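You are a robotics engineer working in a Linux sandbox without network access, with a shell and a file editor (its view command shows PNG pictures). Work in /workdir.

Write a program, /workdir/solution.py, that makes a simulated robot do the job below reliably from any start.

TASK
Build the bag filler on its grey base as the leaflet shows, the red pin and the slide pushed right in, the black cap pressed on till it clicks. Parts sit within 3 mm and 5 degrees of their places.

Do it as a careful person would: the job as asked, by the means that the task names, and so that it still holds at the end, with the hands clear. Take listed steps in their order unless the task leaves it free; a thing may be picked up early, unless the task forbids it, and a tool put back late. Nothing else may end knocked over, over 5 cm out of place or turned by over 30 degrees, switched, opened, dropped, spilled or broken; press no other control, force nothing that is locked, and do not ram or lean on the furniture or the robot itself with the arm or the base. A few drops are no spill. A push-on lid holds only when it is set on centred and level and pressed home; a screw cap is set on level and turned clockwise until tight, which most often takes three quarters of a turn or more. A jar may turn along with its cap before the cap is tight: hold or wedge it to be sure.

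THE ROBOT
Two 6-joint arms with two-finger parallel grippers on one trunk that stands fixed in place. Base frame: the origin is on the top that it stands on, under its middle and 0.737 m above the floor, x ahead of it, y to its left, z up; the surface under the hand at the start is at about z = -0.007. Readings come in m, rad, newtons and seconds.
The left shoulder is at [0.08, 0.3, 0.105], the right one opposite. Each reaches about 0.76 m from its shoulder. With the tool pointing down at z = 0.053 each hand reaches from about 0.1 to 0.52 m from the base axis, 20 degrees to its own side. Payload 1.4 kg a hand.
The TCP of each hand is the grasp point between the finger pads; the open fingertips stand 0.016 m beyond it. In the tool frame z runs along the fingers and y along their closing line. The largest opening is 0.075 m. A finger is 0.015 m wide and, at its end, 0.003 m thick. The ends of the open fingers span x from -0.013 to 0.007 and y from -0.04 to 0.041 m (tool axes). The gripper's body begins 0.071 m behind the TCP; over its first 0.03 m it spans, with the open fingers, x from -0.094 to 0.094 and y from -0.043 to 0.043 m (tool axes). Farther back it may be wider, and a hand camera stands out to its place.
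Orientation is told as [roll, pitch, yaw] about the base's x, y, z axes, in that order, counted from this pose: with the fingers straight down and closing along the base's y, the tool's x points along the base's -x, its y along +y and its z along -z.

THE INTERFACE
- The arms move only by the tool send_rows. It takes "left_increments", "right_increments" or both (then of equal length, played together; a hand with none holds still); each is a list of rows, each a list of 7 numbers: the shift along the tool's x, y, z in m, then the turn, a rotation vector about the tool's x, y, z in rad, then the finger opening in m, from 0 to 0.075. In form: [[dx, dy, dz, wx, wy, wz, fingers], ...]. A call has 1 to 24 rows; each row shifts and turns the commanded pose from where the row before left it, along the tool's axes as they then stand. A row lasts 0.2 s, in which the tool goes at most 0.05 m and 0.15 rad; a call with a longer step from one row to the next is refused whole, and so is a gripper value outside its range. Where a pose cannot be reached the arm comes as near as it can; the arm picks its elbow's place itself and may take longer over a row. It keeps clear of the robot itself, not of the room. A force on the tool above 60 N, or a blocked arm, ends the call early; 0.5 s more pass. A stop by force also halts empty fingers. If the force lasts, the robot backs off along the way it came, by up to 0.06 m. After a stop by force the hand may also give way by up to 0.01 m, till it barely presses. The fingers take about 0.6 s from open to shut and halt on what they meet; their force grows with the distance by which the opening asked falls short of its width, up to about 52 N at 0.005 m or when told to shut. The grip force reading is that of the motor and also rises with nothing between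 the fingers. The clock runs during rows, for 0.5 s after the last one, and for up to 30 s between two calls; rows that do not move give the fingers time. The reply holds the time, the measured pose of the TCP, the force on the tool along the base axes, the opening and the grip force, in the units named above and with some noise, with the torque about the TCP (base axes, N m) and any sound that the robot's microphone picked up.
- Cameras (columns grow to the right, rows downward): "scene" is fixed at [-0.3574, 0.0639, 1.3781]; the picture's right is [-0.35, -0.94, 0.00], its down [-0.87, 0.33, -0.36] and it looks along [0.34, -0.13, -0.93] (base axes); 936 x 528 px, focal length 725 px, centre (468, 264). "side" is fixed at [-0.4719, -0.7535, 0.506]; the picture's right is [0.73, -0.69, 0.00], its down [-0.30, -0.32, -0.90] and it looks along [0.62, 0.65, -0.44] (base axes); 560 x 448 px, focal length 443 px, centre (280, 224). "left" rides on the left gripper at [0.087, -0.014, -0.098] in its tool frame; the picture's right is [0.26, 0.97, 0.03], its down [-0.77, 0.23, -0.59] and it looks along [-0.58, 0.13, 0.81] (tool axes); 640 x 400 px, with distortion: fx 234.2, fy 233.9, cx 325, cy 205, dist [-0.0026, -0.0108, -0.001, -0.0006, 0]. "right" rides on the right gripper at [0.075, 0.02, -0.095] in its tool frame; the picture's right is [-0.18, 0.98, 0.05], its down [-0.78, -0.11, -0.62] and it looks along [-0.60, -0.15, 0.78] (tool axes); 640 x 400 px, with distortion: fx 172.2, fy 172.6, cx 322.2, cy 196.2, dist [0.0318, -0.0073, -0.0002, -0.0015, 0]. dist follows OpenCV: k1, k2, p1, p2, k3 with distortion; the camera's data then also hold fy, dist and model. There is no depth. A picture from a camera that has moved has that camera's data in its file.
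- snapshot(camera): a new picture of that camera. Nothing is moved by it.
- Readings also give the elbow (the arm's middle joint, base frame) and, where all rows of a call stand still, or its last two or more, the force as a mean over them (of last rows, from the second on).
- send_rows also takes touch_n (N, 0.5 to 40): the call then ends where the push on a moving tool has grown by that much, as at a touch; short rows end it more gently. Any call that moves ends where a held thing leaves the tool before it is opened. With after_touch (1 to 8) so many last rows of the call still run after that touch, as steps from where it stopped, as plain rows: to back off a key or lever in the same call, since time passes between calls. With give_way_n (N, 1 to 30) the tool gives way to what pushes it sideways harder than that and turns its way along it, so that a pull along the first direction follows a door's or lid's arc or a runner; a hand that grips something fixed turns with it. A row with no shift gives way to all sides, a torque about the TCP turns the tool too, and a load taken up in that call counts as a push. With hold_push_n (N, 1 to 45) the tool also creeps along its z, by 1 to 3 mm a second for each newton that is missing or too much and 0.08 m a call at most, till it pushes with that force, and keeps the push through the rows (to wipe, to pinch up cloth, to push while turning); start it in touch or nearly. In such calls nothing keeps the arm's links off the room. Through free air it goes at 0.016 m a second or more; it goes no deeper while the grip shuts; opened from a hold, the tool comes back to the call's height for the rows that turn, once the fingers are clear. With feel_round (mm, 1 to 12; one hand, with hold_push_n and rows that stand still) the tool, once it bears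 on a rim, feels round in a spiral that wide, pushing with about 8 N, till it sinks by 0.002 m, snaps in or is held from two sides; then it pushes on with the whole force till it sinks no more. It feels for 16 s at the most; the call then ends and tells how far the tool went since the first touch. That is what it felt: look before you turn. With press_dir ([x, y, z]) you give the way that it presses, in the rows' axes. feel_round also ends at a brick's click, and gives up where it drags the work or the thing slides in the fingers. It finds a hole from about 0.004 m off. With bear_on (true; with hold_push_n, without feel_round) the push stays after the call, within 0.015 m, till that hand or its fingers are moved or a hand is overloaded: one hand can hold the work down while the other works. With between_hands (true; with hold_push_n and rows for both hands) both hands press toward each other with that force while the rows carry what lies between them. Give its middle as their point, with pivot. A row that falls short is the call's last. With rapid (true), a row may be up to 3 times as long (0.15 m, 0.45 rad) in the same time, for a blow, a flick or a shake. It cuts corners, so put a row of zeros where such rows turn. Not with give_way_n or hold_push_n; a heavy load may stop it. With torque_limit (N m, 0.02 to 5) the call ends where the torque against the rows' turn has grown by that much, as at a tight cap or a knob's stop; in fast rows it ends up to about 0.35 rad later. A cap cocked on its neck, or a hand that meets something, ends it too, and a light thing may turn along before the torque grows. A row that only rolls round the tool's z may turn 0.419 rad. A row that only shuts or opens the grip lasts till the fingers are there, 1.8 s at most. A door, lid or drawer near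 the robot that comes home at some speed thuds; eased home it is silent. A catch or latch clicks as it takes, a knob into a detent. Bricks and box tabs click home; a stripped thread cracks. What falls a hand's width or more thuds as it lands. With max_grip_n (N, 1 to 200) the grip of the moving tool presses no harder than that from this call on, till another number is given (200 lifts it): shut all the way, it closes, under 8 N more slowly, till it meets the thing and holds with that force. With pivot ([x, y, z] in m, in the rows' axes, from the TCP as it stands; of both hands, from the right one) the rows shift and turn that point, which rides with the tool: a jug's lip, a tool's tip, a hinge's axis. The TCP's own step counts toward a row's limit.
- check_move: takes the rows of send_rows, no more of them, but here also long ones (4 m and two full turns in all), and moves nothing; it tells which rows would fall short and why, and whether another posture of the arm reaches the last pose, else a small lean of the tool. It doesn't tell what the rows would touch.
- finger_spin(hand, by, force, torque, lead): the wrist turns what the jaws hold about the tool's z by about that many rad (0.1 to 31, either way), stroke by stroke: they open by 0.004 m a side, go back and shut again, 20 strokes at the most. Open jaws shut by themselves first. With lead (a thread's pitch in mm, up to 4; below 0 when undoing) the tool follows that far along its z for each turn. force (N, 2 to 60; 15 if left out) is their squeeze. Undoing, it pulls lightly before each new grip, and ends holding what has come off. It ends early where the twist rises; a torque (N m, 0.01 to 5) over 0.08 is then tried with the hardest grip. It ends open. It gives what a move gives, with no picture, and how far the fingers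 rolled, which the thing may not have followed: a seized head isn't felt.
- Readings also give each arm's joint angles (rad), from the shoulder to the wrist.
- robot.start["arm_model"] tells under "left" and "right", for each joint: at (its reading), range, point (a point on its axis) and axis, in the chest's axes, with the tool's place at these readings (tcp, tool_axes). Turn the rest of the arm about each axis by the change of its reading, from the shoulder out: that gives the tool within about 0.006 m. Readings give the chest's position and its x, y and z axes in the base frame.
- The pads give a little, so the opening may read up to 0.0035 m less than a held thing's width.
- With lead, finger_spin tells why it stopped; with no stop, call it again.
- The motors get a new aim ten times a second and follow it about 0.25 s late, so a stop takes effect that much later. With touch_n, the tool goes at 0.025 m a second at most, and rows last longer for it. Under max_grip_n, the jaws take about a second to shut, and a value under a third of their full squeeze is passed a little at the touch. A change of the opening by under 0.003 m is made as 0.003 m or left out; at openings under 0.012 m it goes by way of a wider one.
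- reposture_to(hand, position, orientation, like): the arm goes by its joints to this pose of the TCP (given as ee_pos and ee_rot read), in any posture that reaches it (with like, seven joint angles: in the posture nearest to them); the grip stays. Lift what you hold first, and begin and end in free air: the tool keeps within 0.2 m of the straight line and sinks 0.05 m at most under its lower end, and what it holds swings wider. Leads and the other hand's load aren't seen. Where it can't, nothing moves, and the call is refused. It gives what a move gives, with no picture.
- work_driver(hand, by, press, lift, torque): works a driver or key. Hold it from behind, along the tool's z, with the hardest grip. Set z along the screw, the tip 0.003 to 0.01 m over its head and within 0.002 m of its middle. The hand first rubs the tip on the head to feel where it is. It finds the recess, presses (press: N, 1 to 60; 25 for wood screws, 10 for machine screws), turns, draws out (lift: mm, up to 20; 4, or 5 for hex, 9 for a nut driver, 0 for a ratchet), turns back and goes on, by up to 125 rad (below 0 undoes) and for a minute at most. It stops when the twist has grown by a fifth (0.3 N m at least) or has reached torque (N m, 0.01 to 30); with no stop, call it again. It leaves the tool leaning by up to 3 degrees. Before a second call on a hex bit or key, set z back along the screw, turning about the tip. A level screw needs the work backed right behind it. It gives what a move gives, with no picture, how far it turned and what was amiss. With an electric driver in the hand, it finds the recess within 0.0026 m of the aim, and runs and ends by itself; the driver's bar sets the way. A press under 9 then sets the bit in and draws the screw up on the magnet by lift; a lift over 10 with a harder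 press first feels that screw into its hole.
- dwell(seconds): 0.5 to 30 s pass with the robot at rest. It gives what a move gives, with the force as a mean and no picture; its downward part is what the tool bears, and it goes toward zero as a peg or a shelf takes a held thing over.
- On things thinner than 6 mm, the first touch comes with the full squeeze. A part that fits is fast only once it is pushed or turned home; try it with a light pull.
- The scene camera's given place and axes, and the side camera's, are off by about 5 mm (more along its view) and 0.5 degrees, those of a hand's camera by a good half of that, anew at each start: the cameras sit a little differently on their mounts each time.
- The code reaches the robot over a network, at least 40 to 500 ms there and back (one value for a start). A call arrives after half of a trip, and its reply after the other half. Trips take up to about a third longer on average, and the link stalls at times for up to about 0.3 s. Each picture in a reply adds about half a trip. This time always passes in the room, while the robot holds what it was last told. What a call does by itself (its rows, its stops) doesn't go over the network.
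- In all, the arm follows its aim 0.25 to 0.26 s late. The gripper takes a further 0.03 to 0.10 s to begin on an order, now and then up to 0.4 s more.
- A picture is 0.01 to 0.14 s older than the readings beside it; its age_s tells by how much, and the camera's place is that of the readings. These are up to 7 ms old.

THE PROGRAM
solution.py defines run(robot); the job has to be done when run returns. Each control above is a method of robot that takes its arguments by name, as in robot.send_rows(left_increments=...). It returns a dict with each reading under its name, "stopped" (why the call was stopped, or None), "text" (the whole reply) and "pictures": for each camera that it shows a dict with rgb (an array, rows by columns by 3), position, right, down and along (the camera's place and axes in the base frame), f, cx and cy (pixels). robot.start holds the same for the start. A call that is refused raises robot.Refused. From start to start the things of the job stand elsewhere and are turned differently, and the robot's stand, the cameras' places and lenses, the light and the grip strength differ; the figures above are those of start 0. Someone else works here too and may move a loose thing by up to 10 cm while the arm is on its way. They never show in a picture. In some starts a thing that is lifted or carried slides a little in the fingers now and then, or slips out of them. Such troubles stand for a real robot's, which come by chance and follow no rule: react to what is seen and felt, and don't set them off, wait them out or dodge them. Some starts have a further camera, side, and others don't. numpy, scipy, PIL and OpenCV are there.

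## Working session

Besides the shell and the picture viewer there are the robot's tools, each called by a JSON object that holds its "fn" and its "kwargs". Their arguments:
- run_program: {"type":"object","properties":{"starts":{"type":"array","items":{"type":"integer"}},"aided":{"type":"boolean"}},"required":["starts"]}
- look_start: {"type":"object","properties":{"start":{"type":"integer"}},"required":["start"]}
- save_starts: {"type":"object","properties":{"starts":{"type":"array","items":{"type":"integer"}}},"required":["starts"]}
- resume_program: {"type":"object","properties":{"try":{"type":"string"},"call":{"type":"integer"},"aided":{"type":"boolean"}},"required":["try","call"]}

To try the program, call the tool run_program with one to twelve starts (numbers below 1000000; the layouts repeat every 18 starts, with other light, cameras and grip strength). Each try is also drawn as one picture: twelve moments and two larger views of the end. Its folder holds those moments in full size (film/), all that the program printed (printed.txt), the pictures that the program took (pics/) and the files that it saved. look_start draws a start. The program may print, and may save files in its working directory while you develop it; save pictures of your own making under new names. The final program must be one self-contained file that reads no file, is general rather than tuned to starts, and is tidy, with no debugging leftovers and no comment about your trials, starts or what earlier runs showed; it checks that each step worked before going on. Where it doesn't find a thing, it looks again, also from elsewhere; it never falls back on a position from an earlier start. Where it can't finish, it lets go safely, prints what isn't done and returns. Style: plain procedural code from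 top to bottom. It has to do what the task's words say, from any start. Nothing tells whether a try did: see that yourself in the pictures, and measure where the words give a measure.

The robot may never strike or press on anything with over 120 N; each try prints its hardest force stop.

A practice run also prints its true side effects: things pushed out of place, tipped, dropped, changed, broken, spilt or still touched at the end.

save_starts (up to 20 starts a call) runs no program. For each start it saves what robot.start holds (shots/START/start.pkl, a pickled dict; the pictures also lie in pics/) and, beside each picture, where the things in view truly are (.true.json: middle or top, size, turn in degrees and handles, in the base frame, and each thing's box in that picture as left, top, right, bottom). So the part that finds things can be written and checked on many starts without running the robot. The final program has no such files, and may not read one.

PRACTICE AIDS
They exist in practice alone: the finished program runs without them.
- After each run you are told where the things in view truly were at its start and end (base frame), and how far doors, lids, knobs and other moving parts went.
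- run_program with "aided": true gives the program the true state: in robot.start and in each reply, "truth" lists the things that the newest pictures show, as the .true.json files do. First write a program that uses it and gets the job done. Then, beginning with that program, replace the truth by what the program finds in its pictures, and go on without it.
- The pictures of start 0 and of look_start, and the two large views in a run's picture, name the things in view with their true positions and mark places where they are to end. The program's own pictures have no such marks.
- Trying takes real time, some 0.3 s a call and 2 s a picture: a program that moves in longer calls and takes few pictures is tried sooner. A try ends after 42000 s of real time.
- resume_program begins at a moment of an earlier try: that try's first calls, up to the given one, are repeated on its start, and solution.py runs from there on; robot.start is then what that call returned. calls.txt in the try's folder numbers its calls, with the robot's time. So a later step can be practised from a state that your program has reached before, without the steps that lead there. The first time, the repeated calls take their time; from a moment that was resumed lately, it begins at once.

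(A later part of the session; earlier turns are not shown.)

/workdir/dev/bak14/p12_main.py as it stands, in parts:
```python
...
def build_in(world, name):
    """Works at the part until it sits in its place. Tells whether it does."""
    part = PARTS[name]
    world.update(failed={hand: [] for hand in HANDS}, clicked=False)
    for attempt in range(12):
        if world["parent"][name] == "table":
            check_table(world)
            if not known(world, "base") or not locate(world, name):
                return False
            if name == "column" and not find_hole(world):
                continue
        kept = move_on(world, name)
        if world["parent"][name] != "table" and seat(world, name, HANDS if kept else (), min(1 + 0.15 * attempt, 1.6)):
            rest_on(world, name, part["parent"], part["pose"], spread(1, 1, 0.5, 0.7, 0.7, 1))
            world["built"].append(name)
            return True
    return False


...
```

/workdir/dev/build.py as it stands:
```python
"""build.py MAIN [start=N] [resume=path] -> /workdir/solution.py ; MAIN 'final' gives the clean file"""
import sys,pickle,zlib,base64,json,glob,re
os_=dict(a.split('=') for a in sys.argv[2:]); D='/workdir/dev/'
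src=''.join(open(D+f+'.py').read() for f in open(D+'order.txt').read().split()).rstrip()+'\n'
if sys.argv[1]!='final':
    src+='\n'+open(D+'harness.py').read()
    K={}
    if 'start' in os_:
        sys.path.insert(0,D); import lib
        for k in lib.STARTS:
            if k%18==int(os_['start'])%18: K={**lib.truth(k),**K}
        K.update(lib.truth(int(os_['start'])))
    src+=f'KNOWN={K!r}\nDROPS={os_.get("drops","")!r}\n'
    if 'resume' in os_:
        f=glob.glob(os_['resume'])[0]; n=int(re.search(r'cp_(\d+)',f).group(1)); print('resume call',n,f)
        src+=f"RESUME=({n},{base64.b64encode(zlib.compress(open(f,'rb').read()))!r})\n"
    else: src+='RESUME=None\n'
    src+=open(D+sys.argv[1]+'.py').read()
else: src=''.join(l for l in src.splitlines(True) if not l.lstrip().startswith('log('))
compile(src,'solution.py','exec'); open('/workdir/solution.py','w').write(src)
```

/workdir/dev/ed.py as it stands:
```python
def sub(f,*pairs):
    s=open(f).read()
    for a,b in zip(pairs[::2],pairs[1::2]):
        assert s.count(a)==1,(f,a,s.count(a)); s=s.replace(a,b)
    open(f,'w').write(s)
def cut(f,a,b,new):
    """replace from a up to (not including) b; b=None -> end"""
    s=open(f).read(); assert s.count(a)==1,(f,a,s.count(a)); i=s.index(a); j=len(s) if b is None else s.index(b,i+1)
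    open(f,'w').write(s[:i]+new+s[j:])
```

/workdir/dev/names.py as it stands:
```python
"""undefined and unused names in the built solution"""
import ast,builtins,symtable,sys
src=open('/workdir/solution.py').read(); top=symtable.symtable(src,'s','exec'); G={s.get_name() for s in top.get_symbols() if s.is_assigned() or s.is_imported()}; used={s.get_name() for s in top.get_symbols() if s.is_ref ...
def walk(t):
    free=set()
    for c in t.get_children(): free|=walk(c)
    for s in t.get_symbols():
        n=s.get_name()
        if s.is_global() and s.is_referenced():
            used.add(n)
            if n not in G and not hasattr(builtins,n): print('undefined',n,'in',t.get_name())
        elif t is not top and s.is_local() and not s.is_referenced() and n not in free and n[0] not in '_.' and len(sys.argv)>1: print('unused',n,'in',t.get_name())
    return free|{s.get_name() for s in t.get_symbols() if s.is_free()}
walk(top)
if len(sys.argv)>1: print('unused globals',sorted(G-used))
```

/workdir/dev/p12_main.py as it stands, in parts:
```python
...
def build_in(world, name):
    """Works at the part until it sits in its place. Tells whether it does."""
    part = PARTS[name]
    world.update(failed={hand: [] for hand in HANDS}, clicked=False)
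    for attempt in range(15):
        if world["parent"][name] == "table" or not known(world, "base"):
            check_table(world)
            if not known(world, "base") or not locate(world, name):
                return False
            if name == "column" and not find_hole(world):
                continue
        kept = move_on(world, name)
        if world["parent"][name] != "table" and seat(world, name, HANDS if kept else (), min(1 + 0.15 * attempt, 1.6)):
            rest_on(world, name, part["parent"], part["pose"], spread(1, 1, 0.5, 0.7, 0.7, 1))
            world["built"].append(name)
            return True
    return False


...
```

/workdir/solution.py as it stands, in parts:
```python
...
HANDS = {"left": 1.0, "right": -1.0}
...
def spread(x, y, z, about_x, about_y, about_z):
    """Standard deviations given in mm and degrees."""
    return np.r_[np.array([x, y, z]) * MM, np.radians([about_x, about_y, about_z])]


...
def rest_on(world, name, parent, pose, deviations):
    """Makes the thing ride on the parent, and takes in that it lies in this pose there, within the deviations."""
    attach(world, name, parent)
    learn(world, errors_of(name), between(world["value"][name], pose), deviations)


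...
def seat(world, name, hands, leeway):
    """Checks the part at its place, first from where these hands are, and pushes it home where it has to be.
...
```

```bash
cd /workdir/dev; cat p11_steps.py
```

```text
# ---------------------------------------------------------------- taking and setting down

PADS = np.array([0, 0, 0.008])


def rest_on(world, name, parent, pose, deviations):
    """Makes the thing ride on the parent, and takes in that it lies in this pose there, within the deviations."""
    attach(world, name, parent)
    learn(world, errors_of(name), between(world["value"][name], pose), deviations)


def squeeze(world, hand, name, grip):
    """Shuts the fingers on the part, which centres it between them. Tells whether they hold it."""
    set_jaws(world, hand, 0.0)
    if not -4 * MM < world["opening"][hand] - grip["width"] < 3 * MM:
        if world["opening"][hand] < grip["width"] / 2:
            forget(world, name)
        return False
    attach(world, name, hand)
    world["held width"] = world["opening"][hand]
    doubt(world, name, spread(0.7, 3, 0.7, 4, 1.5, 4), PADS)
    held = world["value"][name]
    grip_now = held @ grip["pose"]
    rows = np.array([np.r_[0, 1, 0, np.cross(PADS - held[:3, 3], (0, 1, 0))], np.eye(6)[3], np.eye(6)[5]])
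    learn(world, rows @ errors_of(name), np.array([-apply(grip_now, PADS)[1], -grip_now[2, 1], grip_now[0, 1]]), [0.4 * MM, 0.015, 0.015])
    return True


def see_held(world, views, name):
    """Finds how the part lies between the fingers, where it may have slid or swung. Tells whether the pictures show it."""
    fall = DOWN @ where(world, world["parent"][name])[:3, :3] * [1, 0, 1]
    twist = WEIGHT.get(name, 0) * np.cross(apply(world["value"][name], BODY[name]["skin"].mean(0)) - PADS, fall)[1]
    moves = [shift(far * MM * fall) for far in (2, 14, 27)]
    moves += [shift(PADS) @ turn(1, angle * np.sign(twist)) @ shift(-PADS) for angle in (0.45, 0.9) if abs(twist) > 0.1]
    doubt(world, name, spread(0.7, 0.15, 0.7, 0.4, 2, 0.4), PADS)
    return recognise(world, views, [name], [unsure(world, name, spread(3.5, 0.3, 3.5, 1, 7, 1), move, PADS) for move in moves])


def soundly_held(world, name, plan):
    """Whether both pads still bear on the part."""
    pads = np.array([(0, side * plan["grip"]["width"] / 2, 0.009) for side in FINGER])
    return (abs(world["opening"][plan["hand"]] - plan["grip"]["width"]) < 4 * MM
            and distance(BODY[name], apply(inv(world["value"][name]), pads)).max() < 3 * MM)


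def clings(world, hand, name, held):
    """Whether the part, which was held in this pose, has stayed on one of the opened fingers."""
    view, matches = see(world, hand), []
    for side in FINGER:
        trial, moved = at_readings(world, world["read"]), side * (world["opening"][hand] - world["held width"]) / 2
        believe(trial, name, hand, shift(0, moved, 0) @ held, spread(1, 1, 1, 1.5, 1.5, 1.5))
        matches.append(fit(trial, view, shapes_of([name]))[0])
    log(" clings?", np.array(matches) * 100, fit(world, view, shapes_of([name]))[0] * 100)
    return max(matches) > 0.58 and max(matches) > fit(world, view, shapes_of([name]))[0] + 0.15


def let_go(world, hand, opening, parent="table"):
    """Eases the arm, opens the hand and draws it back. A part that comes along is put back and wiped off the finger."""
    name, start = held_by(world, hand), where(world, hand)
    held = world["value"].get(name)
    send(world, hand, np.array([world["read"][hand]] * 2))
    if name:
        attach(world, name, parent)
        doubt(world, name, spread(1, 1, 1, 1.5, 1.5, 1.5))
    set_jaws(world, hand, opening)
    glide(world, hand, where(world, hand) @ BACK, 0.012, 0.4)
    for force in (18, 24, 30):
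        if not (name and clings(world, hand, name, held)):
            break
        glide(world, hand, start, 3 * MM, 0.3)
        exert(world, hand, [start] * 12, np.outer(np.sin(np.linspace(0, np.pi, 12)), force * DOWN), PADS, 0.5)
        glide(world, hand, start @ BACK, 0.012, 0.4)


def approach(world, hand, pose, opening):
    """Travels to a little above the pose, so that the arm's sag does no harm. Tells whether it got there."""
    joints = joints_for(root(world, hand), pose)
    return reachable(world, hand, joints) and any(travel(world, hand, joints - raised * np.eye(6)[1], opening)
                                                  for raised in (0.04, 0.015))


def pick(world, name, plan):
    """Takes the part as planned and lifts it. Tells whether the hand has it."""
    hand, grip, parent = plan["hand"], plan["grip"], world["parent"][name]
    world["value"][name] = world["value"][name] @ plan["twist"]
    if not approach(world, hand, where(world, name) @ grip["pose"] @ BACK, grip["opening"]):
        return False
    for back in (0.045, 0.022):
        glide(world, hand, where(world, name) @ grip["pose"] @ shift(0, 0, -back), 4 * MM)
        if not recognise(world, [see(world, hand)], [name], [unsure(world, name, spread(6, 6, 0.5, 0.5, 0.5, 5))]):
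            glide(world, hand, where(world, name) @ grip["pose"] @ BACK, 8 * MM)
            return False
    if glide(world, hand, where(world, name) @ grip["pose"], pace=0.3) and squeeze(world, hand, name, grip):
        plan["origin"], start = where(world, name), where(world, hand)
        glide(world, hand, shift(plan["lift"]) @ start, 8 * MM, 0.3)
        view = see(world, hand)
        if see_held(world, [view], name) or not edge_pieces(world, view, shapes_of([name])):
            return True
        glide(world, hand, shift(0.05 * plan["lift"]) @ start, 3 * MM, 0.2)
    let_go(world, hand, grip["opening"], parent)
    return False


def bring(world, name, hand, pose):
    """Carries the part to the pose, and looks on the way whether it has slid. Tells whether it is there."""
    make_way(world, hand, pose @ inv(world["value"][name]))
    for raised in (0.13, 0):
        joints = joints_for(root(world, hand), pose @ inv(world["value"][name])) - raised * np.eye(6)[1]
        there = reachable(world, hand, joints) and travel(world, hand, joints)
        if there and raised:
            see_held(world, [see(world, hand)], name)
    return there


def set_down(world, name, plan):
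    """Puts the held part on the planned spot, or on another, or back where it came from, or else on what is under it."""
    hand, lift = plan["hand"], UP * 0.04
    for spots in (plan["spots"], free_spots(world, name), plan["origin"][None], free_spots(world, name, True)):
        spot = destination(world, name, plan, spots, lift) if len(spots) else None
        if spot is not None and bring(world, name, hand, shift(0.7 * lift) @ spot):
            see_held(world, [see(world, hand)], name)
            tool = spot @ inv(world["value"][name])
            glide(world, hand, shift(0, 0, 0.012) @ tool)
            exert(world, hand, [shift(0, 0, z * MM) @ tool for z in np.linspace(10, -4, 8)], shake=FADING / 2)
            return let_go(world, hand, plan["grip"]["opening"])
    for _ in range(5):
        gap = room(world, hand, true_joints(world, hand)[None], carried_by(world, hand, 0.075), surroundings(world))[0]
        glide(world, hand, shift(0, 0, -max(gap, 0)) @ where(world, hand), 5 * MM)
    let_go(world, hand, plan["grip"]["opening"])
    lose(world, name, "had to be set down where it was")


# ---------------------------------------------------------------- putting a part in its place

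def mouth_of(world, name, plan):
    """The pose of the part's leading end as it begins to enter, and how deep it goes in from there while it is held."""
    part, goal, way = PARTS[name], goal_of(world, name), way_out(world, name)
    entry = goal @ plan["short"]
    depth = part["depth"] - (entry - goal)[:3, 3] @ way
    return shift(way * depth) @ entry @ shift(part["tip"]), depth


def tool_for(world, name, plan, height):
    """The tool pose that holds the part's leading end so far out from the mouth of its place."""
    return shift(way_out(world, name) * height) @ mouth_of(world, name, plan)[0] @ inv(world["value"][name] @ shift(PARTS[name]["tip"]))


def height_over(world, name, plan):
    """How far the part's leading end is out from the mouth of its place."""
    return (apply(where(world, name), PARTS[name]["tip"]) - mouth_of(world, name, plan)[0][:3, 3]) @ way_out(world, name)


def sight(world, name, plan):
    """Looks at the held part and at its place with both hands' cameras. Tells whether both are where they should be."""
    hand = plan["hand"]
    glide(world, hand, tool_for(world, name, plan, 0.7 * HOVER), 3 * MM)
    views = [see(world, hand)]
    seen = int(see_work(world, views[0]))
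    for _ in range(2 - seen):
        mouth, depth = mouth_of(world, name, plan)
        points = mouth[:3, 3] + np.outer([-0.005, 0.015], way_out(world, name))
        across = unit(np.cross((where(world, views[0]["camera"]) - mouth)[:3, 3], UP))
        seated = tool_for(world, name, plan, -depth)
        avoid = arm_at(world, hand, seated) + arm_at(world, hand, seated @ BACK) + [(BODY[name], goal_of(world, name))]
        view = look_at(world, [OTHER[hand]], points, [across + 0.4 * UP, -across + 0.4 * UP], 0.15, avoid)
        if view and see_work(world, view):
            views, seen = [view] + views, seen + 1
    if not seen:
        locate(world, "base")
        return False
    return see_held(world, views, name) and missed_by(world, hand, tool_for(world, name, plan, 0.7 * HOVER)) < 0.03


def insert(world, name, plan, attempt):
    """Enters one edge of the leaning part, draws it against the wall, rights it and works it in. Tells whether it is."""
    hand, part, way = plan["hand"], PARTS[name], way_out(world, name)
    mouth, depth = mouth_of(world, name, plan)
    grip = world["value"][name] @ shift(part["tip"])
    sides = part["sides"] @ where(world, "base")[:3, :3].T * np.sign(part["reach"])
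    toward = sides[np.argsort(sides @ (mouth[:3, 3] - shoulder(hand)))[attempt % len(sides)]]
    axis, offset = np.cross(way, toward) * np.sign(part["reach"]) * part["lean"], part["lean"] * 0.033

    def poses(start, end, count):
        """From one to another height, shift toward the wall and share of the lean."""
        return [nudged(mouth, np.r_[way * up + toward * aside, axis * lean]) @ inv(grip)
                for up, aside, lean in np.linspace(start, end, count)]

    above = abs(part["reach"]) * part["lean"] + 4 * MM
    if not glide(world, hand, poses((above, -offset, 1), (0, 0, 0), 1)[0], 0.8 * MM):
        log(" unsteady", off_goal(world, name))
        return False
    log(" hover", off_goal(world, name))
    down, drag, point, rising = -2.5 * way, 0.6 * toward, grip[:3, 3], np.linspace(0, 1, 8)[:, None]
    exert(world, hand, poses((above, -offset, 1), (-4 * MM, -offset, 1), 10), shake=0.8)
    log(" touch", off_goal(world, name))
    if part["lean"]:
        level = height_over(world, name, plan)
        exert(world, hand, poses((level - 2 * MM, -offset, 1), (level - MM, MM, 1), 8), (0.6 * down + drag) * rising, point, 0.8)
        log(" drag ", off_goal(world, name))
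        level = height_over(world, name, plan)
        exert(world, hand, poses((level - MM, MM, 1), (level - 2 * MM, 0.5 * MM, -0.15), 12), 0.8 * down + drag, point, 0.8)
        log(" erect", off_goal(world, name))
    for force in (0.4, 1, 2, 4):
        level = height_over(world, name, plan)
        end = max(level - 0.03 if level < -3 * MM else level - 6 * MM, -depth - MM)
        exert(world, hand, poses((level - MM, 0, 0), (end, 0, 0), 12), force * down, point, 0.8)
        if name == "pin":
            see_work(world, see(world, hand))
        log(" push ", off_goal(world, name), world["reply"][hand + "_wrist_force"])
        gained = level - height_over(world, name, plan)
        if level - gained < 1 * MM - depth or (gained < 1 * MM and level > -3 * MM):
            break
    exert(world, hand, [where(world, hand)] * 6, 0.6 * down, point, FADING[2:] / 2)
    log(" relax", off_goal(world, name))
    return level - gained + depth < min(8 * MM, 0.6 * depth)


def deliver(world, name, plan):
    """Puts the held part in its place and lets go of it; where this grip won't do, it is set down instead."""
    hand = plan["hand"]
    for attempt in range(0 if len(plan["spots"]) else 5):
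        entry = destination(world, name, plan, *entries(world, name))
        if entry is None or not soundly_held(world, name, plan):
            log("grip won't do", entry is None)
            break
        plan["short"] = inv(goal_of(world, name)) @ entry
        hover = tool_for(world, name, plan, HOVER)
        if missed_by(world, hand, hover) > 0.025 and not bring(world, name, hand, hover @ world["value"][name]):
            log("not brought")
            break
        if sight(world, name, plan):
            if insert(world, name, plan, attempt):
                return let_go(world, hand, plan["grip"]["opening"], PARTS[name]["parent"])
            out = way_out(world, name) * (HOVER - height_over(world, name, plan))
            glide(world, hand, shift(out) @ where(world, hand), 6 * MM, 0.2)
    log("set down")
    if "short" in plan:
        world["failed"][hand].append(tool_for(world, name, plan, -mouth_of(world, name, plan)[1]))
    set_down(world, name, plan)


# ---------------------------------------------------------------- checking a part and pushing it home

def misfit(world, name):
    """How far the part is out of its place, in shares of what may pass."""
    part, pose, goal, middle = PARTS[name], where(world, name), goal_of(world, name), BODY[name]["middle"]
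    offsets = inv(goal @ part["turns"]) @ pose
    offset = offsets[np.trace(offsets, axis1=1, axis2=2).argmax()]
    angles = between(np.eye(4), offset)[3:5 if len(part["turns"]) > 4 else 6]
    limits = (2.6 - np.abs(part["push"]) * (1.0 if part["force"] else 0.6)) * MM
    return max(np.abs((apply(offset, middle) - middle) / limits).max(), np.linalg.norm(angles) / np.radians(4))


def inspect(world, name, views, slack):
    """Finds how the part lies at its place. Tells whether the pictures show it there."""
    views = [view for view in views if view and see_work(world, view)]
    raised = where(world, PARTS[name]["parent"])[:3, :3].T @ way_out(world, name) * PARTS[name]["depth"] / 2
    others = [unsure(world, name, slack), unsure(world, name, 2 * slack, shift(raised))]
    return bool(views) and recognise(world, views, [name], others) and has_colour(world, views, name)


def side_view(world, name, hands):
    """A picture of the part from across the way that it is pushed in."""
    sides = (where(world, "base") @ about_z(2 if name in ("pin", "slide") else 8))[:, :3, 0] + 0.6 * UP
    button = apply(where(world, name), PARTS[name]["button"] + np.outer([0, 0.008], PARTS[name]["push"]))
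    return look_at(world, hands, button if PARTS[name]["force"] else outline_of(world, name), sides, 0.13 + BODY[name]["radius"] / 2)


def press_options(world, hand, name, wrists):
    """For each set of wrist angles: the cost of pushing with them, the fingers' touching point, and the joint angles at
    the end and at the start of the push."""
    part = PARTS[name]
    start, end = apply(where(world, name), part["button"]), apply(goal_of(world, name), part["button"])
    direction = goal_of(world, name)[:3, :3] @ part["push"]
    swing = np.arctan2(*(end - shoulder(hand))[1::-1])
    axes = tool_pose(root(world, hand), np.c_[np.tile([swing, 0, 0], (len(wrists), 1)), wrists])[:, :3, :3]
    inward = direction @ axes
    tips = (np.tanh(inward * [5, 5, 0]) * [6, 2.5, 0] + [0, 0, 16]) * MM
    joints = joints_for(root(world, hand), np.array([pose_of(axes, point - (axes @ tips[..., None])[..., 0])
                                        for point in (end, start - 0.02 * direction)]))
    leads = torques_for(hand, joints[0], tips, part["force"] * direction) / STIFFNESS
    spare = joint_room(np.array([joints[0], joints[1], joints[0] + leads]) - joint_error(world, hand)).min(0)
    costs = (2 * (1 - inward[:, 2]) + 6 * np.abs(leads[:, 3:]).sum(1) + 8 * np.abs(leads[:, :3]).sum(1)
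             + 3 * np.maximum(0.25 - spare, 0) + ((joints[0] / [4, 3, 9, 9, 2.5, 3.5]) ** 2).sum(1))
    return np.where((spare > 0.04) & (inward[:, 2] > 0.3), costs, np.inf), tips, joints


def plan_press(world, hand, name):
    """The best way for the shut fingertips to push the part home: its cost, the tool's last pose, the touching point."""
    carried, plan = hand_balls(world, hand, 0.0), {"hand": hand, "cost": np.inf}
    wrists = world["dice"].uniform([0.1, -1.3, -1.8], [2.4, 1.3, 1.8], (6000, 3))
    for width in (0.12, 0.04, 0):
        costs, tips, joints = press_options(world, hand, name, wrists)
        best = np.argsort(costs)[:min(900, np.isfinite(costs).sum())]
        if not len(best):
            break
        tools = tool_pose(root(world, hand), joints[0, best])
        free = np.minimum(*[room(world, hand, stage[best], carried, surroundings(world, [name])) for stage in joints])
        beside = gaps([(BODY[name], goal_of(world, name))], apply(tools, carried[carried[:, 2] < 0.005, :3]), 0.0)
        costs = costs[best] + 2 * shortage(free, 0.012) + failure_costs(world, hand, tools)
        costs[np.minimum(free, beside) < 2 * MM] = np.inf
        if costs.min() < plan["cost"]:
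            plan.update(cost=costs.min(), tool=tools[costs.argmin()], tip=tips[best[costs.argmin()]])
        wrists = wrists[best[costs.argmin()]] + world["dice"].normal(0, width, (500, 3)) * [1, 1, 2]
    return plan


def press(world, name, plan, force):
    """Pushes the part home with the shut fingertips, harder and harder, until it clicks or the force is reached.

    Tells whether the push could be made as planned."""
    part, hand, axes, tip = PARTS[name], plan["hand"], plan["tool"][:3, :3], plan["tip"]
    direction = goal_of(world, name)[:3, :3] @ part["push"]

    def touching(pose, gap):
        return pose_of(axes, apply(pose, part["button"]) - axes @ tip - gap * direction)

    if not (make_way(world, hand, plan["tool"]) and approach(world, hand, touching(where(world, name), 0.02), 0.0)):
        log("no press")
        return False
    glide(world, hand, shift(0, 0, 4 * MM) @ touching(where(world, name), 0.015), 4 * MM)
    view = see(world, hand)
    if not see_work(world, view):
        locate(world, "base")
        return False
    recognise(world, [view], [name])
    start, end = touching(where(world, name), 0.005), touching(goal_of(world, name), 0)
    if missed_by(world, hand, start) > 0.03 or not glide(world, hand, start, 0.8 * MM):
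        log("press unsteady")
        return False
    before = 0
    log(" press", hand, plan["cost"], direction @ axes, between(end, where(world, hand)) * U)
    amiss = exert(world, hand, nudged(start, np.linspace(0, 1, 12)[:, None] * between(start, end)), shake=0.8)
    while before < force and not amiss and not world["clicked"]:
        log("   ", before, between(end, where(world, hand)) * U, world["reply"][hand + "_wrist_force"])
        forces = np.linspace(before, min(before + (8 if before < 30 else 4), force), 6)
        amiss, before = exert(world, hand, [end] * 6, np.outer(forces, direction), tip, 0.5), forces[-1]
    log("   ", before, between(end, where(world, hand)) * U, world["reply"][hand + "_wrist_force"])
    if not amiss:
        exert(world, hand, [end] * 6, np.outer(np.linspace(before, 0, 6), direction), tip)
    glide(world, hand, shift(0, 0, 5 * MM) @ touching(goal_of(world, name), 0.025), 8 * MM)
    along = np.abs(part["pose"][:3, :3] @ part["push"])
    believe(world, name, part["parent"], part["pose"], spread(*(0.7 + 2 * along), 1, 1, 1))
    doubt(world, "base", spread(1, 1, 0, 0, 0, 0.7))
    return not amiss


def push_home(world, name):
    """Presses the part until it clicks, if it is the cap, or else is seen to be right in. Tells whether it is."""
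    part = PARTS[name]
    along, rear = np.abs(part["pose"][:3, :3] @ part["push"]), (part["button"] + BODY[name]["middle"]) / 2
    for attempt in range(4):
        aside = np.cross(apply(inv(goal_of(world, name)) @ where(world, name), rear) - rear, part["push"])
        plan = min([plan_press(world, hand, name) for hand in HANDS], key=lambda option: option["cost"])
        if np.linalg.norm(aside) > 6 * MM or not np.isfinite(plan["cost"]):
            log("no push", aside, plan["cost"])
            break
        if not press(world, name, plan, part["force"] + 1.5 * attempt):
            world["failed"][plan["hand"]].append(plan["tool"])
        seen = inspect(world, name, [side_view(world, name, HANDS)], spread(*(0.5 + 4 * along), 1, 1, 1))
        log("pressed", off_goal(world, name), misfit(world, name))
        if world["clicked"] if name == "cap" else seen and misfit(world, name) < 0.85 + 0.2 * attempt:
            return True
        if not (seen or locate(world, "base")):
            break
    return False


def seat(world, name, hands, leeway):
    """Checks the part at its place, first from where these hands are, and pushes it home where it has to be.

    Tells whether it sits right."""
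    slack, pushed = spread(2, 4, 2, 2, 2, 2) if name == "pin" else spread(4, 4, 4, 6, 6, 6), PARTS[name]["force"] > 0
    doubt(world, "base", spread(0.7, 0.7, 0, 0, 0, 0.3))
    seen = inspect(world, name, [see(world, hand) for hand in hands], slack)
    for hand in HANDS:
        log("let go", seen, off_goal(world, name), misfit(world, name))
        if not seen or (misfit(world, name) > 1 and not pushed):
            doubt(world, name, slack / 4)
            seen |= inspect(world, name, [side_view(world, name, [hand])], slack)
    if name == "cap" and world["clicked"]:
        return True
    if not seen:
        forget(world, name)
    return seen and (push_home(world, name) if pushed else misfit(world, name) < leeway)
```

```bash
cd /workdir/dev; python3 - <<'E'
from ed import sub
sub('p12_main.py','''clicked=False)
    for attempt in range(15):
''','''clicked=False)
    leeway = 1.0
    for _ in range(15):
''',
'''        if world["parent"][name] != "table" and seat(world, name, HANDS if kept else (), min(1 + 0.15 * attempt, 1.6)):
            rest_on(world, name, part["parent"], part["pose"], spread(1, 1, 0.5, 0.7, 0.7, 1))
            world["built"].append(name)
            return True
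''','''        if world["parent"][name] == "table":
            continue
        if seat(world, name, HANDS if kept else (), leeway):
            rest_on(world, name, part["parent"], part["pose"], spread(1, 1, 0.5, 0.7, 0.7, 1))
            world["built"].append(name)
            return True
        leeway = min(leeway + 0.12, 1.6)
''')
E
sed -n 40,66p p12_main.py; python3 build.py final; python3 names.py; wc /workdir/solution.py; grep -n "log(\|truth\|open(\|pickle" /workdir/solution.py; grep -n "#" /workdir/solution.py | cut -c1-170 | head -80
```

```text
        locate(world, moved)
    return kept


def build_in(world, name):
    """Works at the part until it sits in its place. Tells whether it does."""
    part = PARTS[name]
    world.update(failed={hand: [] for hand in HANDS}, clicked=False)
    leeway = 1.0
    for _ in range(15):
        if world["parent"][name] == "table" or not known(world, "base"):
            check_table(world)
            if not known(world, "base") or not locate(world, name):
                return False
            if name == "column" and not find_hole(world):
                continue
        kept = move_on(world, name)
        if world["parent"][name] == "table":
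            continue
        if seat(world, name, HANDS if kept else (), leeway):
            rest_on(world, name, part["parent"], part["pose"], spread(1, 1, 0.5, 0.7, 0.7, 1))
            world["built"].append(name)
            return True
        leeway = min(leeway + 0.12, 1.6)
    return False


  2309  16537 125319 /workdir/solution.py
1166:    costs = (8 * (1 - (-rays @ unit(np.array(sides, float)).T).max(1)) + 3 * np.abs(np.log(spans / far))
1487:    logs = 2 * np.log(np.maximum(sample(view["tone"], pixels), 1) / view["table tone"])
1506:        below, above, collar = 2 * np.log(np.maximum(sample(view["tone"], pixels.reshape(3, -1, 2)).mean((1, 2)), 1))
1836:                inner, outer = (np.log(sample(view["tone"], project(view, apply(inv(camera) @ face, points * MM))).mean(2))
14:# ---------------------------------------------------------------- poses
61:# ---------------------------------------------------------------- solids
211:# ---------------------------------------------------------------- the things, in mm, each in its own frame
292:# ---------------------------------------------------------------- the arms
293:# Joints, from the shoulder: swing, shoulder, elbow, wrist pitch, wrist yaw, roll. All functions take batches.
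359:# ---------------------------------------------------------------- pictures
408:# ---------------------------------------------------------------- what is believed about the world
409:# Every thing, camera and arm's root has a pose in its parent's frame. Each arm has a fixed error and a changing play
410:# in every joint. One Kalman filter holds the errors of all these, six numbers each.
596:# ---------------------------------------------------------------- fitting known shapes to a picture
746:# ---------------------------------------------------------------- room to move
908:# ---------------------------------------------------------------- moving
1102:# ---------------------------------------------------------------- looking
1202:# ---------------------------------------------------------------- where each part goes and how it may be held
1427:# ---------------------------------------------------------------- finding things anywhere on the table
1428:# A colour is a range of three logarithms, taken against the table: brightness, red over green and blue over green.
1692:# ---------------------------------------------------------------- keeping track of where things are
1696:SHEET_MARGIN = shift(0, -9 * MM, 0)  # the leaflet is found by its printed frame; its lower edge is this much nearer
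1846:# ---------------------------------------------------------------- taking and setting down
1977:# ---------------------------------------------------------------- putting a part in its place
2076:# ---------------------------------------------------------------- checking a part and pushing it home
2214:# ---------------------------------------------------------------- the job
```

{"fn": "run_program", "kwargs": {"starts": [400,401,403,404,405,406,407,408,409]}}

```text
start 400: the program ran to its end; ended at 1210 s after 531 calls; force stops 0; side effects: none; picture: runs/050_start400/film.png
truly, at the start (base frame, m): filler base middle [0.343, 0.332, 0.023], turned -95.0 degrees; spill dish middle [0.158, 0.262, 0.003], turned -97.0 degrees; filler column middle [0.338, 0.743, 0.077], turned -55.0 degrees; red locking pin middle [0.286, 0.655, 0.017], turned -91.0 degrees; filler head middle [0.427, 0.531, 0.033], turned 44.0 degrees; bag spout middle [0.176, 0.396, 0.02], turned -47.0 degrees; portion slide middle [0.309, 0.11, 0.014], turned 142.0 degrees; slide cover middle [0.488, 0.355, 0.004], turned 81.0 degrees; cracker hopper middle [0.488, 0.011, 0.035], turned -134.0 degrees; hopper lid middle [0.454, 0.126, 0.007], turned 113.0 degrees; column cap middle [0.083, 0.604, 0.0], turned -71.0 degrees; brass terminal nut middle [0.335, -0.242, -0.001], turned -136.0 degrees; heating element middle [0.426, -0.397, 0.015], turned -74.0 degrees; element board middle [0.426, -0.397, 0.005], turned -74.0 degrees; jaw cover middle [0.365, -0.172, -0.002], turned -8.0 degrees; brass terminal nut middle [0.241, -0.298, -0.001], turned -81.0 degrees
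truly, at the end (base frame, m): filler base middle [0.343, 0.332, 0.023], turned -95.0 degrees; spill dish middle [0.299, 0.316, 0.015], turned -95.0 degrees; filler column middle [0.382, 0.383, 0.089], turned -95.0 degrees; red locking pin middle [0.376, 0.384, 0.026], turned -98.0 degrees; filler head middle [0.35, 0.339, 0.122], turned -95.0 degrees; bag spout middle [0.299, 0.315, 0.09], turned -126.0 degrees; portion slide middle [0.382, 0.308, 0.142], turned -95.0 degrees; slide cover middle [0.376, 0.307, 0.154], turned 86.0 degrees; cracker hopper middle [0.377, 0.306, 0.191], turned -93.0 degrees; hopper lid middle [0.377, 0.305, 0.24], turned 138.0 degrees; column cap middle [0.382, 0.382, 0.172], turned -167.0 degrees
the bag filler is built

start 401: the program ran to its end; ended at 1138 s after 485 calls; force stops 0; side effects: none; picture: runs/050_start401/film.png
truly, at the start (base frame, m): filler base middle [0.258, -0.026, 0.024], turned 82.0 degrees; spill dish middle [0.408, -0.134, 0.004], turned -85.0 degrees; filler column middle [0.564, 0.217, 0.078], turned 73.0 degrees; red locking pin middle [0.282, 0.289, 0.018], turned -96.0 degrees; filler head middle [0.365, 0.205, 0.034], turned -105.0 degrees; bag spout middle [0.056, -0.105, 0.021], turned 149.0 degrees; portion slide middle [0.216, -0.406, 0.015], turned -178.0 degrees; slide cover middle [0.214, -0.194, 0.005], turned 38.0 degrees; cracker hopper middle [0.429, -0.407, 0.036], turned -154.0 degrees; hopper lid middle [0.385, -0.265, 0.008], turned 29.0 degrees; column cap middle [0.115, 0.15, 0.001], turned -169.0 degrees; filler parts board middle [0.373, 0.21, 0.009], turned -96.0 degrees; insulating bar middle [0.25, -0.508, 0.0], turned -7.0 degrees; black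 arm grip middle [0.47, -0.55, 0.002], turned -101.0 degrees; filler leaflet middle [0.611, -0.075, 0.126], turned -96.0 degrees; jaw cover middle [0.213, -0.553, -0.001], turned -9.0 degrees
truly, at the end (base frame, m): filler base middle [0.258, -0.026, 0.024], turned 82.0 degrees; spill dish middle [0.303, -0.011, 0.016], turned -98.0 degrees; filler column middle [0.216, -0.075, 0.09], turned 82.0 degrees; red locking pin middle [0.222, -0.077, 0.027], turned 79.0 degrees; filler head middle [0.25, -0.032, 0.122], turned 82.0 degrees; bag spout middle [0.302, -0.011, 0.091], turned -115.0 degrees; portion slide middle [0.22, 0.002, 0.143], turned 82.0 degrees; slide cover middle [0.225, 0.0, 0.155], turned 82.0 degrees; cracker hopper middle [0.225, 0.001, 0.192], turned -75.0 degrees; hopper lid middle [0.225, 0.003, 0.241], turned 96.0 degrees; column cap middle [0.216, -0.074, 0.173], turned 169.0 degrees
the bag filler is built

start 403: the program ran to its end; ended at 1111 s after 510 calls; force stops 0; side effects: none; picture: runs/050_start403/film.png
truly, at the start (base frame, m): filler base middle [0.29, 0.255, 0.029], turned -93.0 degrees; spill dish middle [0.453, 0.231, 0.009], turned -81.0 degrees; filler column middle [0.415, 0.33, 0.083], turned 42.0 degrees; red locking pin middle [0.19, 0.657, 0.023], turned -101.0 degrees; filler head middle [0.365, 0.606, 0.038], turned -8.0 degrees; bag spout middle [0.161, 0.183, 0.026], turned 15.0 degrees; portion slide middle [0.183, -0.08, 0.02], turned -148.0 degrees; slide cover middle [0.12, 0.059, 0.01], turned -25.0 degrees; cracker hopper middle [0.347, -0.118, 0.041], turned -96.0 degrees; hopper lid middle [0.338, 0.086, 0.013], turned -31.0 degrees; column cap middle [0.155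, 0.494, 0.014], turned -1.0 degrees; black arm grip middle [0.448, -0.224, 0.007], turned -63.0 degrees; brass terminal nut middle [0.295, -0.327, 0.005], turned -96.0 degrees; jaw cover middle [0.262, -0.267, 0.004], turned -6.0 degrees; insulating bar middle [0.275, -0.207, 0.005], turned -14.0 degrees; heating element middle [0.353, -0.472, 0.021], turned -113.0 degrees
truly, at the end (base frame, m): filler base middle [0.29, 0.255, 0.029], turned -93.0 degrees; spill dish middle [0.247, 0.236, 0.021], turned -93.0 degrees; filler column middle [0.328, 0.307, 0.095], turned 87.0 degrees; red locking pin middle [0.322, 0.308, 0.032], turned -96.0 degrees; filler head middle [0.298, 0.263, 0.128], turned -93.0 degrees; bag spout middle [0.248, 0.237, 0.096], turned 42.0 degrees; portion slide middle [0.33, 0.231, 0.148], turned -93.0 degrees; slide cover middle [0.324, 0.231, 0.16], turned 87.0 degrees; cracker hopper middle [0.324, 0.23, 0.197], turned -64.0 degrees; hopper lid middle [0.323, 0.229, 0.246], turned -18.0 degrees; column cap middle [0.328, 0.307, 0.178], turned 159.0 degrees
the bag filler is built

start 404: the program ran to its end; ended at 1207 s after 502 calls; force stops 0; side effects: none; picture: runs/050_start404/film.png
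truly, at the start (base frame, m): filler base middle [0.274, -0.122, 0.02], turned -107.0 degrees; spill dish middle [0.423, -0.228, 0.0], turned -105.0 degrees; filler column middle [0.45, -0.041, 0.074], turned 58.0 degrees; red locking pin middle [0.318, 0.24, 0.014], turned -110.0 degrees; filler head middle [0.35, 0.144, 0.03], turned -120.0 degrees; bag spout middle [0.083, -0.097, 0.017], turned 107.0 degrees; portion slide middle [0.123, -0.485, 0.011], turned -126.0 degrees; slide cover middle [0.192, -0.343, 0.001], turned -151.0 degrees; cracker hopper middle [0.336, -0.52, 0.032], turned 55.0 degrees; hopper lid middle [0.378, -0.378, 0.004], turned 156.0 degrees; column cap middle [0.149, 0.153, -0.003], turned -60.0 degrees; filler parts board middle [0.388, 0.141, 0.005], turned -110.0 degrees; filler leaflet middle [0.601, -0.193, 0.123], turned -98.0 degrees; insulating bar middle [0.208, -0.6, -0.004], turned -9.0 degrees; black arm grip middle [0.415, -0.687, -0.001], turned -53.0 degrees; jaw cover middle [0.171, -0.664, -0.004], turned 0.0 degrees
truly, at the end (base frame, m): filler base middle [0.274, -0.122, 0.02], turned -107.0 degrees; spill dish middle [0.227, -0.129, 0.012], turned -107.0 degrees; filler column middle [0.324, -0.08, 0.086], turned 73.0 degrees; red locking pin middle [0.319, -0.078, 0.024], turned -110.0 degrees; filler head middle [0.284, -0.116, 0.119], turned -107.0 degrees; bag spout middle [0.229, -0.129, 0.087], turned 30.0 degrees; portion slide middle [0.308, -0.154, 0.14], turned -108.0 degrees; slide cover middle [0.302, -0.154, 0.152], turned -107.0 degrees; cracker hopper middle [0.301, -0.155, 0.188], turned 126.0 degrees; hopper lid middle [0.302, -0.157, 0.237], turned -162.0 degrees; column cap middle [0.324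, -0.081, 0.169], turned -63.0 degrees
the slide has slipped out of the fingers
the bag filler is built

start 405: the program ran to its end; ended at 1147 s after 534 calls; force stops 0; side effects: none; picture: runs/050_start405/film.png
truly, at the start (base frame, m): filler base middle [0.245, 0.31, 0.023], turned -91.0 degrees; spill dish middle [0.191, 0.123, 0.003], turned -74.0 degrees; filler column middle [0.312, 0.617, 0.085], turned -105.0 degrees; red locking pin middle [0.166, 0.627, 0.017], turned -95.0 degrees; filler head middle [0.289, 0.447, 0.033], turned 72.0 degrees; bag spout middle [0.075, 0.124, 0.02], turned 120.0 degrees; portion slide middle [0.174, 0.016, 0.014], turned -90.0 degrees; slide cover middle [0.381, 0.373, 0.004], turned -179.0 degrees; cracker hopper middle [0.405, -0.044, 0.035], turned -154.0 degrees; hopper lid middle [0.372, 0.16, 0.007], turned 68.0 degrees; column cap middle [0.068, 0.511, 0.0], turned -91.0 degrees; black arm grip middle [0.402, -0.205, 0.001], turned -91.0 degrees; filler leaflet middle [0.537, 0.387, 0.125], turned -88.0 degrees; heating element middle [0.387, -0.423, 0.015], turned -98.0 degrees; element board middle [0.387, -0.423, 0.005], turned -98.0 degrees; brass terminal nut middle [0.268, -0.265, -0.001], turned -134.0 degrees
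truly, at the end (base frame, m): filler base middle [0.245, 0.31, 0.023], turned -91.0 degrees; spill dish middle [0.201, 0.292, 0.015], turned 89.0 degrees; filler column middle [0.28, 0.364, 0.089], turned -91.0 degrees; red locking pin middle [0.274, 0.365, 0.026], turned -94.0 degrees; filler head middle [0.251, 0.318, 0.121], turned -91.0 degrees; bag spout middle [0.201, 0.291, 0.089], turned -179.0 degrees; portion slide middle [0.285, 0.289, 0.142], turned -91.0 degrees; slide cover middle [0.278, 0.289, 0.154], turned -91.0 degrees; cracker hopper middle [0.277, 0.288, 0.191], turned -125.0 degrees; hopper lid middle [0.278, 0.287, 0.24], turned 68.0 degrees; column cap middle [0.279, 0.364, 0.172], turned 163.0 degrees
the bag filler is built

start 406: the program ran to its end; ended at 536 s after 138 calls; force stops 0; side effects: none; picture: runs/050_start406/film.png
truly, at the start (base frame, m): filler base middle [0.32, 0.288, 0.026], turned -96.0 degrees; spill dish middle [0.456, 0.297, 0.006], turned -88.0 degrees; filler column middle [0.49, 0.605, 0.088], turned 106.0 degrees; red locking pin middle [0.287, 0.628, 0.02], turned -106.0 degrees; filler head middle [0.386, 0.476, 0.036], turned 71.0 degrees; bag spout middle [0.133, 0.199, 0.023], turned 104.0 degrees; portion slide middle [0.134, 0.062, 0.017], turned 9.0 degrees; slide cover middle [0.327, 0.028, 0.007], turned 51.0 degrees; cracker hopper middle [0.43, -0.094, 0.038], turned -71.0 degrees; hopper lid middle [0.443, 0.06, 0.01], turned -174.0 degrees; column cap middle [0.136, 0.474, 0.003], turned 160.0 degrees; black arm grip middle [0.502, -0.252, 0.004], turned -65.0 degrees; brass terminal nut middle [0.265, -0.303, 0.002], turned -104.0 degrees; heating element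 middle [0.375, -0.442, 0.018], turned -99.0 degrees; jaw cover middle [0.267, -0.254, 0.001], turned -1.0 degrees; element board middle [0.375, -0.442, 0.008], turned -99.0 degrees
truly, at the end (base frame, m): filler base middle [0.32, 0.288, 0.026], turned -96.0 degrees; spill dish middle [0.275, 0.273, 0.018], turned -96.0 degrees; filler column middle [0.48, 0.762, 0.01], turned -4.0 degrees; filler head middle [0.386, 0.476, 0.036], turned 71.0 degrees; bag spout middle [0.133, 0.199, 0.023], turned 104.0 degrees; portion slide middle [0.134, 0.062, 0.017], turned 9.0 degrees; slide cover middle [0.327, 0.028, 0.007], turned 51.0 degrees; cracker hopper middle [0.43, -0.094, 0.038], turned -71.0 degrees; hopper lid middle [0.443, 0.06, 0.01], turned -174.0 degrees; column cap middle [0.136, 0.474, 0.003], turned 160.0 degrees
the column has slipped out of the fingers
not in place: column, pin, head, cap, spout, slide, cover, hopper, lid

start 407: the program ran to its end; ended at 1292 s after 566 calls; force stops 0; side effects: none; picture: runs/050_start407/film.png
truly, at the start (base frame, m): filler base middle [0.291, -0.073, 0.022], turned 86.0 degrees; spill dish middle [0.445, -0.011, 0.002], turned -96.0 degrees; filler column middle [0.119, 0.122, 0.006], turned 34.0 degrees; red locking pin middle [0.236, 0.289, 0.016], turned -91.0 degrees; filler head middle [0.476, 0.421, 0.021], turned -109.0 degrees; bag spout middle [0.433, -0.311, 0.019], turned -109.0 degrees; portion slide middle [0.258, -0.374, 0.013], turned -98.0 degrees; slide cover middle [0.155, -0.203, 0.003], turned -107.0 degrees; cracker hopper middle [0.575, -0.302, 0.034], turned -92.0 degrees; hopper lid middle [0.44, -0.194, 0.006], turned -75.0 degrees; column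 cap middle [0.061, 0.172, -0.001], turned -146.0 degrees; filler parts board middle [0.335, 0.218, 0.007], turned -90.0 degrees; insulating bar middle [0.329, -0.51, -0.002], turned 2.0 degrees; black arm grip middle [0.539, -0.552, 0.001], turned -126.0 degrees; jaw cover middle [0.351, -0.592, -0.003], turned 13.0 degrees; filler leaflet middle [0.615, 0.023, 0.125], turned -90.0 degrees
truly, at the end (base frame, m): filler base middle [0.291, -0.073, 0.022], turned 86.0 degrees; spill dish middle [0.334, -0.056, 0.014], turned -94.0 degrees; filler column middle [0.252, -0.124, 0.088], turned -94.0 degrees; red locking pin middle [0.257, -0.126, 0.026], turned 85.0 degrees; filler head middle [0.283, -0.08, 0.121], turned 86.0 degrees; bag spout middle [0.334, -0.055, 0.089], turned -113.0 degrees; portion slide middle [0.251, -0.048, 0.141], turned 86.0 degrees; slide cover middle [0.258, -0.048, 0.153], turned 85.0 degrees; cracker hopper middle [0.258, -0.046, 0.19], turned -39.0 degrees; hopper lid middle [0.259, -0.046, 0.239], turned -34.0 degrees; column cap middle [0.252, -0.123, 0.171], turned 119.0 degrees
the bag filler is built

start 408: the program ran to its end; ended at 1069 s after 501 calls; force stops 0; side effects: none; picture: runs/050_start408/film.png
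truly, at the start (base frame, m): filler base middle [0.31, 0.108, 0.024], turned -83.0 degrees; spill dish middle [0.126, -0.007, 0.004], turned -95.0 degrees; filler column middle [0.436, 0.44, 0.086], turned 95.0 degrees; red locking pin middle [0.268, 0.435, 0.018], turned -91.0 degrees; filler head middle [0.325, 0.379, 0.034], turned -108.0 degrees; bag spout middle [0.321, -0.107, 0.021], turned 75.0 degrees; portion slide middle [0.14, -0.167, 0.015], turned -126.0 degrees; slide cover middle [0.456, 0.108, 0.005], turned 2.0 degrees; cracker hopper middle [0.529, -0.219, 0.036], turned 81.0 degrees; hopper lid middle [0.452, -0.089, 0.008], turned -100.0 degrees; column cap middle [0.176, 0.187, 0.001], turned 59.0 degrees; filler parts board middle [0.366, 0.364, 0.009], turned -91.0 degrees; insulating bar middle [0.297, -0.36, 0.0], turned -5.0 degrees; black arm grip middle [0.435, -0.467, 0.002], turned -36.0 degrees; jaw cover middle [0.255, -0.43, -0.001], turned -15.0 degrees; brass terminal nut middle [0.302, -0.501, 0.0], turned -116.0 degrees
truly, at the end (base frame, m): filler base middle [0.31, 0.108, 0.024], turned -83.0 degrees; spill dish middle [0.27, 0.084, 0.016], turned -84.0 degrees; filler column middle [0.339, 0.166, 0.09], turned 97.0 degrees; red locking pin middle [0.333, 0.165, 0.028], turned -87.0 degrees; filler head middle [0.316, 0.116, 0.123], turned -83.0 degrees; bag spout middle [0.27, 0.082, 0.091], turned 142.0 degrees; portion slide middle [0.354, 0.091, 0.143], turned -84.0 degrees; slide cover middle [0.347, 0.09, 0.155], turned -84.0 degrees; cracker hopper middle [0.347, 0.088, 0.192], turned 114.0 degrees; hopper lid middle [0.347, 0.086, 0.241], turned -139.0 degrees; column cap middle [0.339, 0.165, 0.173], turned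 111.0 degrees
the bag filler is built

start 409: the program ran to its end; ended at 968 s after 465 calls; force stops 0; side effects: none; picture: runs/050_start409/film.png
truly, at the start (base frame, m): filler base middle [0.335, 0.063, 0.027], turned -99.0 degrees; spill dish middle [0.175, 0.0, 0.007], turned -167.0 degrees; filler column middle [0.521, 0.19, 0.089], turned 78.0 degrees; red locking pin middle [0.316, 0.369, 0.021], turned -96.0 degrees; filler head middle [0.45, 0.515, 0.026], turned -155.0 degrees; bag spout middle [0.111, 0.087, 0.024], turned 155.0 degrees; portion slide middle [0.228, -0.16, 0.018], turned -170.0 degrees; slide cover middle [0.47, 0.022, 0.008], turned 65.0 degrees; cracker hopper middle [0.387, -0.236, 0.039], turned 92.0 degrees; hopper lid middle [0.373, -0.097, 0.011], turned -100.0 degrees; column cap middle [0.196, 0.222, 0.004], turned -77.0 degrees; filler parts board middle [0.407, 0.289, 0.012], turned -96.0 degrees; insulating bar middle [0.277, -0.377, 0.003], turned -6.0 degrees; black arm grip middle [0.436, -0.506, 0.006], turned -115.0 degrees; jaw cover middle [0.252, -0.456, 0.003], turned -9.0 degrees; brass terminal nut middle [0.136, -0.486, 0.004], turned -90.0 degrees
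truly, at the end (base frame, m): filler base middle [0.335, 0.063, 0.027], turned -99.0 degrees; spill dish middle [0.29, 0.049, 0.019], turned 81.0 degrees; filler column middle [0.378, 0.111, 0.093], turned 81.0 degrees; red locking pin middle [0.372, 0.112, 0.031], turned -102.0 degrees; filler head middle [0.342, 0.069, 0.126], turned -99.0 degrees; bag spout middle [0.289, 0.049, 0.094], turned -139.0 degrees; portion slide middle [0.372, 0.036, 0.146], turned -99.0 degrees; slide cover middle [0.364, 0.035, 0.158], turned -99.0 degrees; cracker hopper middle [0.363, 0.034, 0.195], turned 126.0 degrees; hopper lid middle [0.363, 0.032, 0.244], turned -78.0 degrees; column cap middle [0.377, 0.11, 0.176], turned -102.0 degrees
the bag filler is built
```

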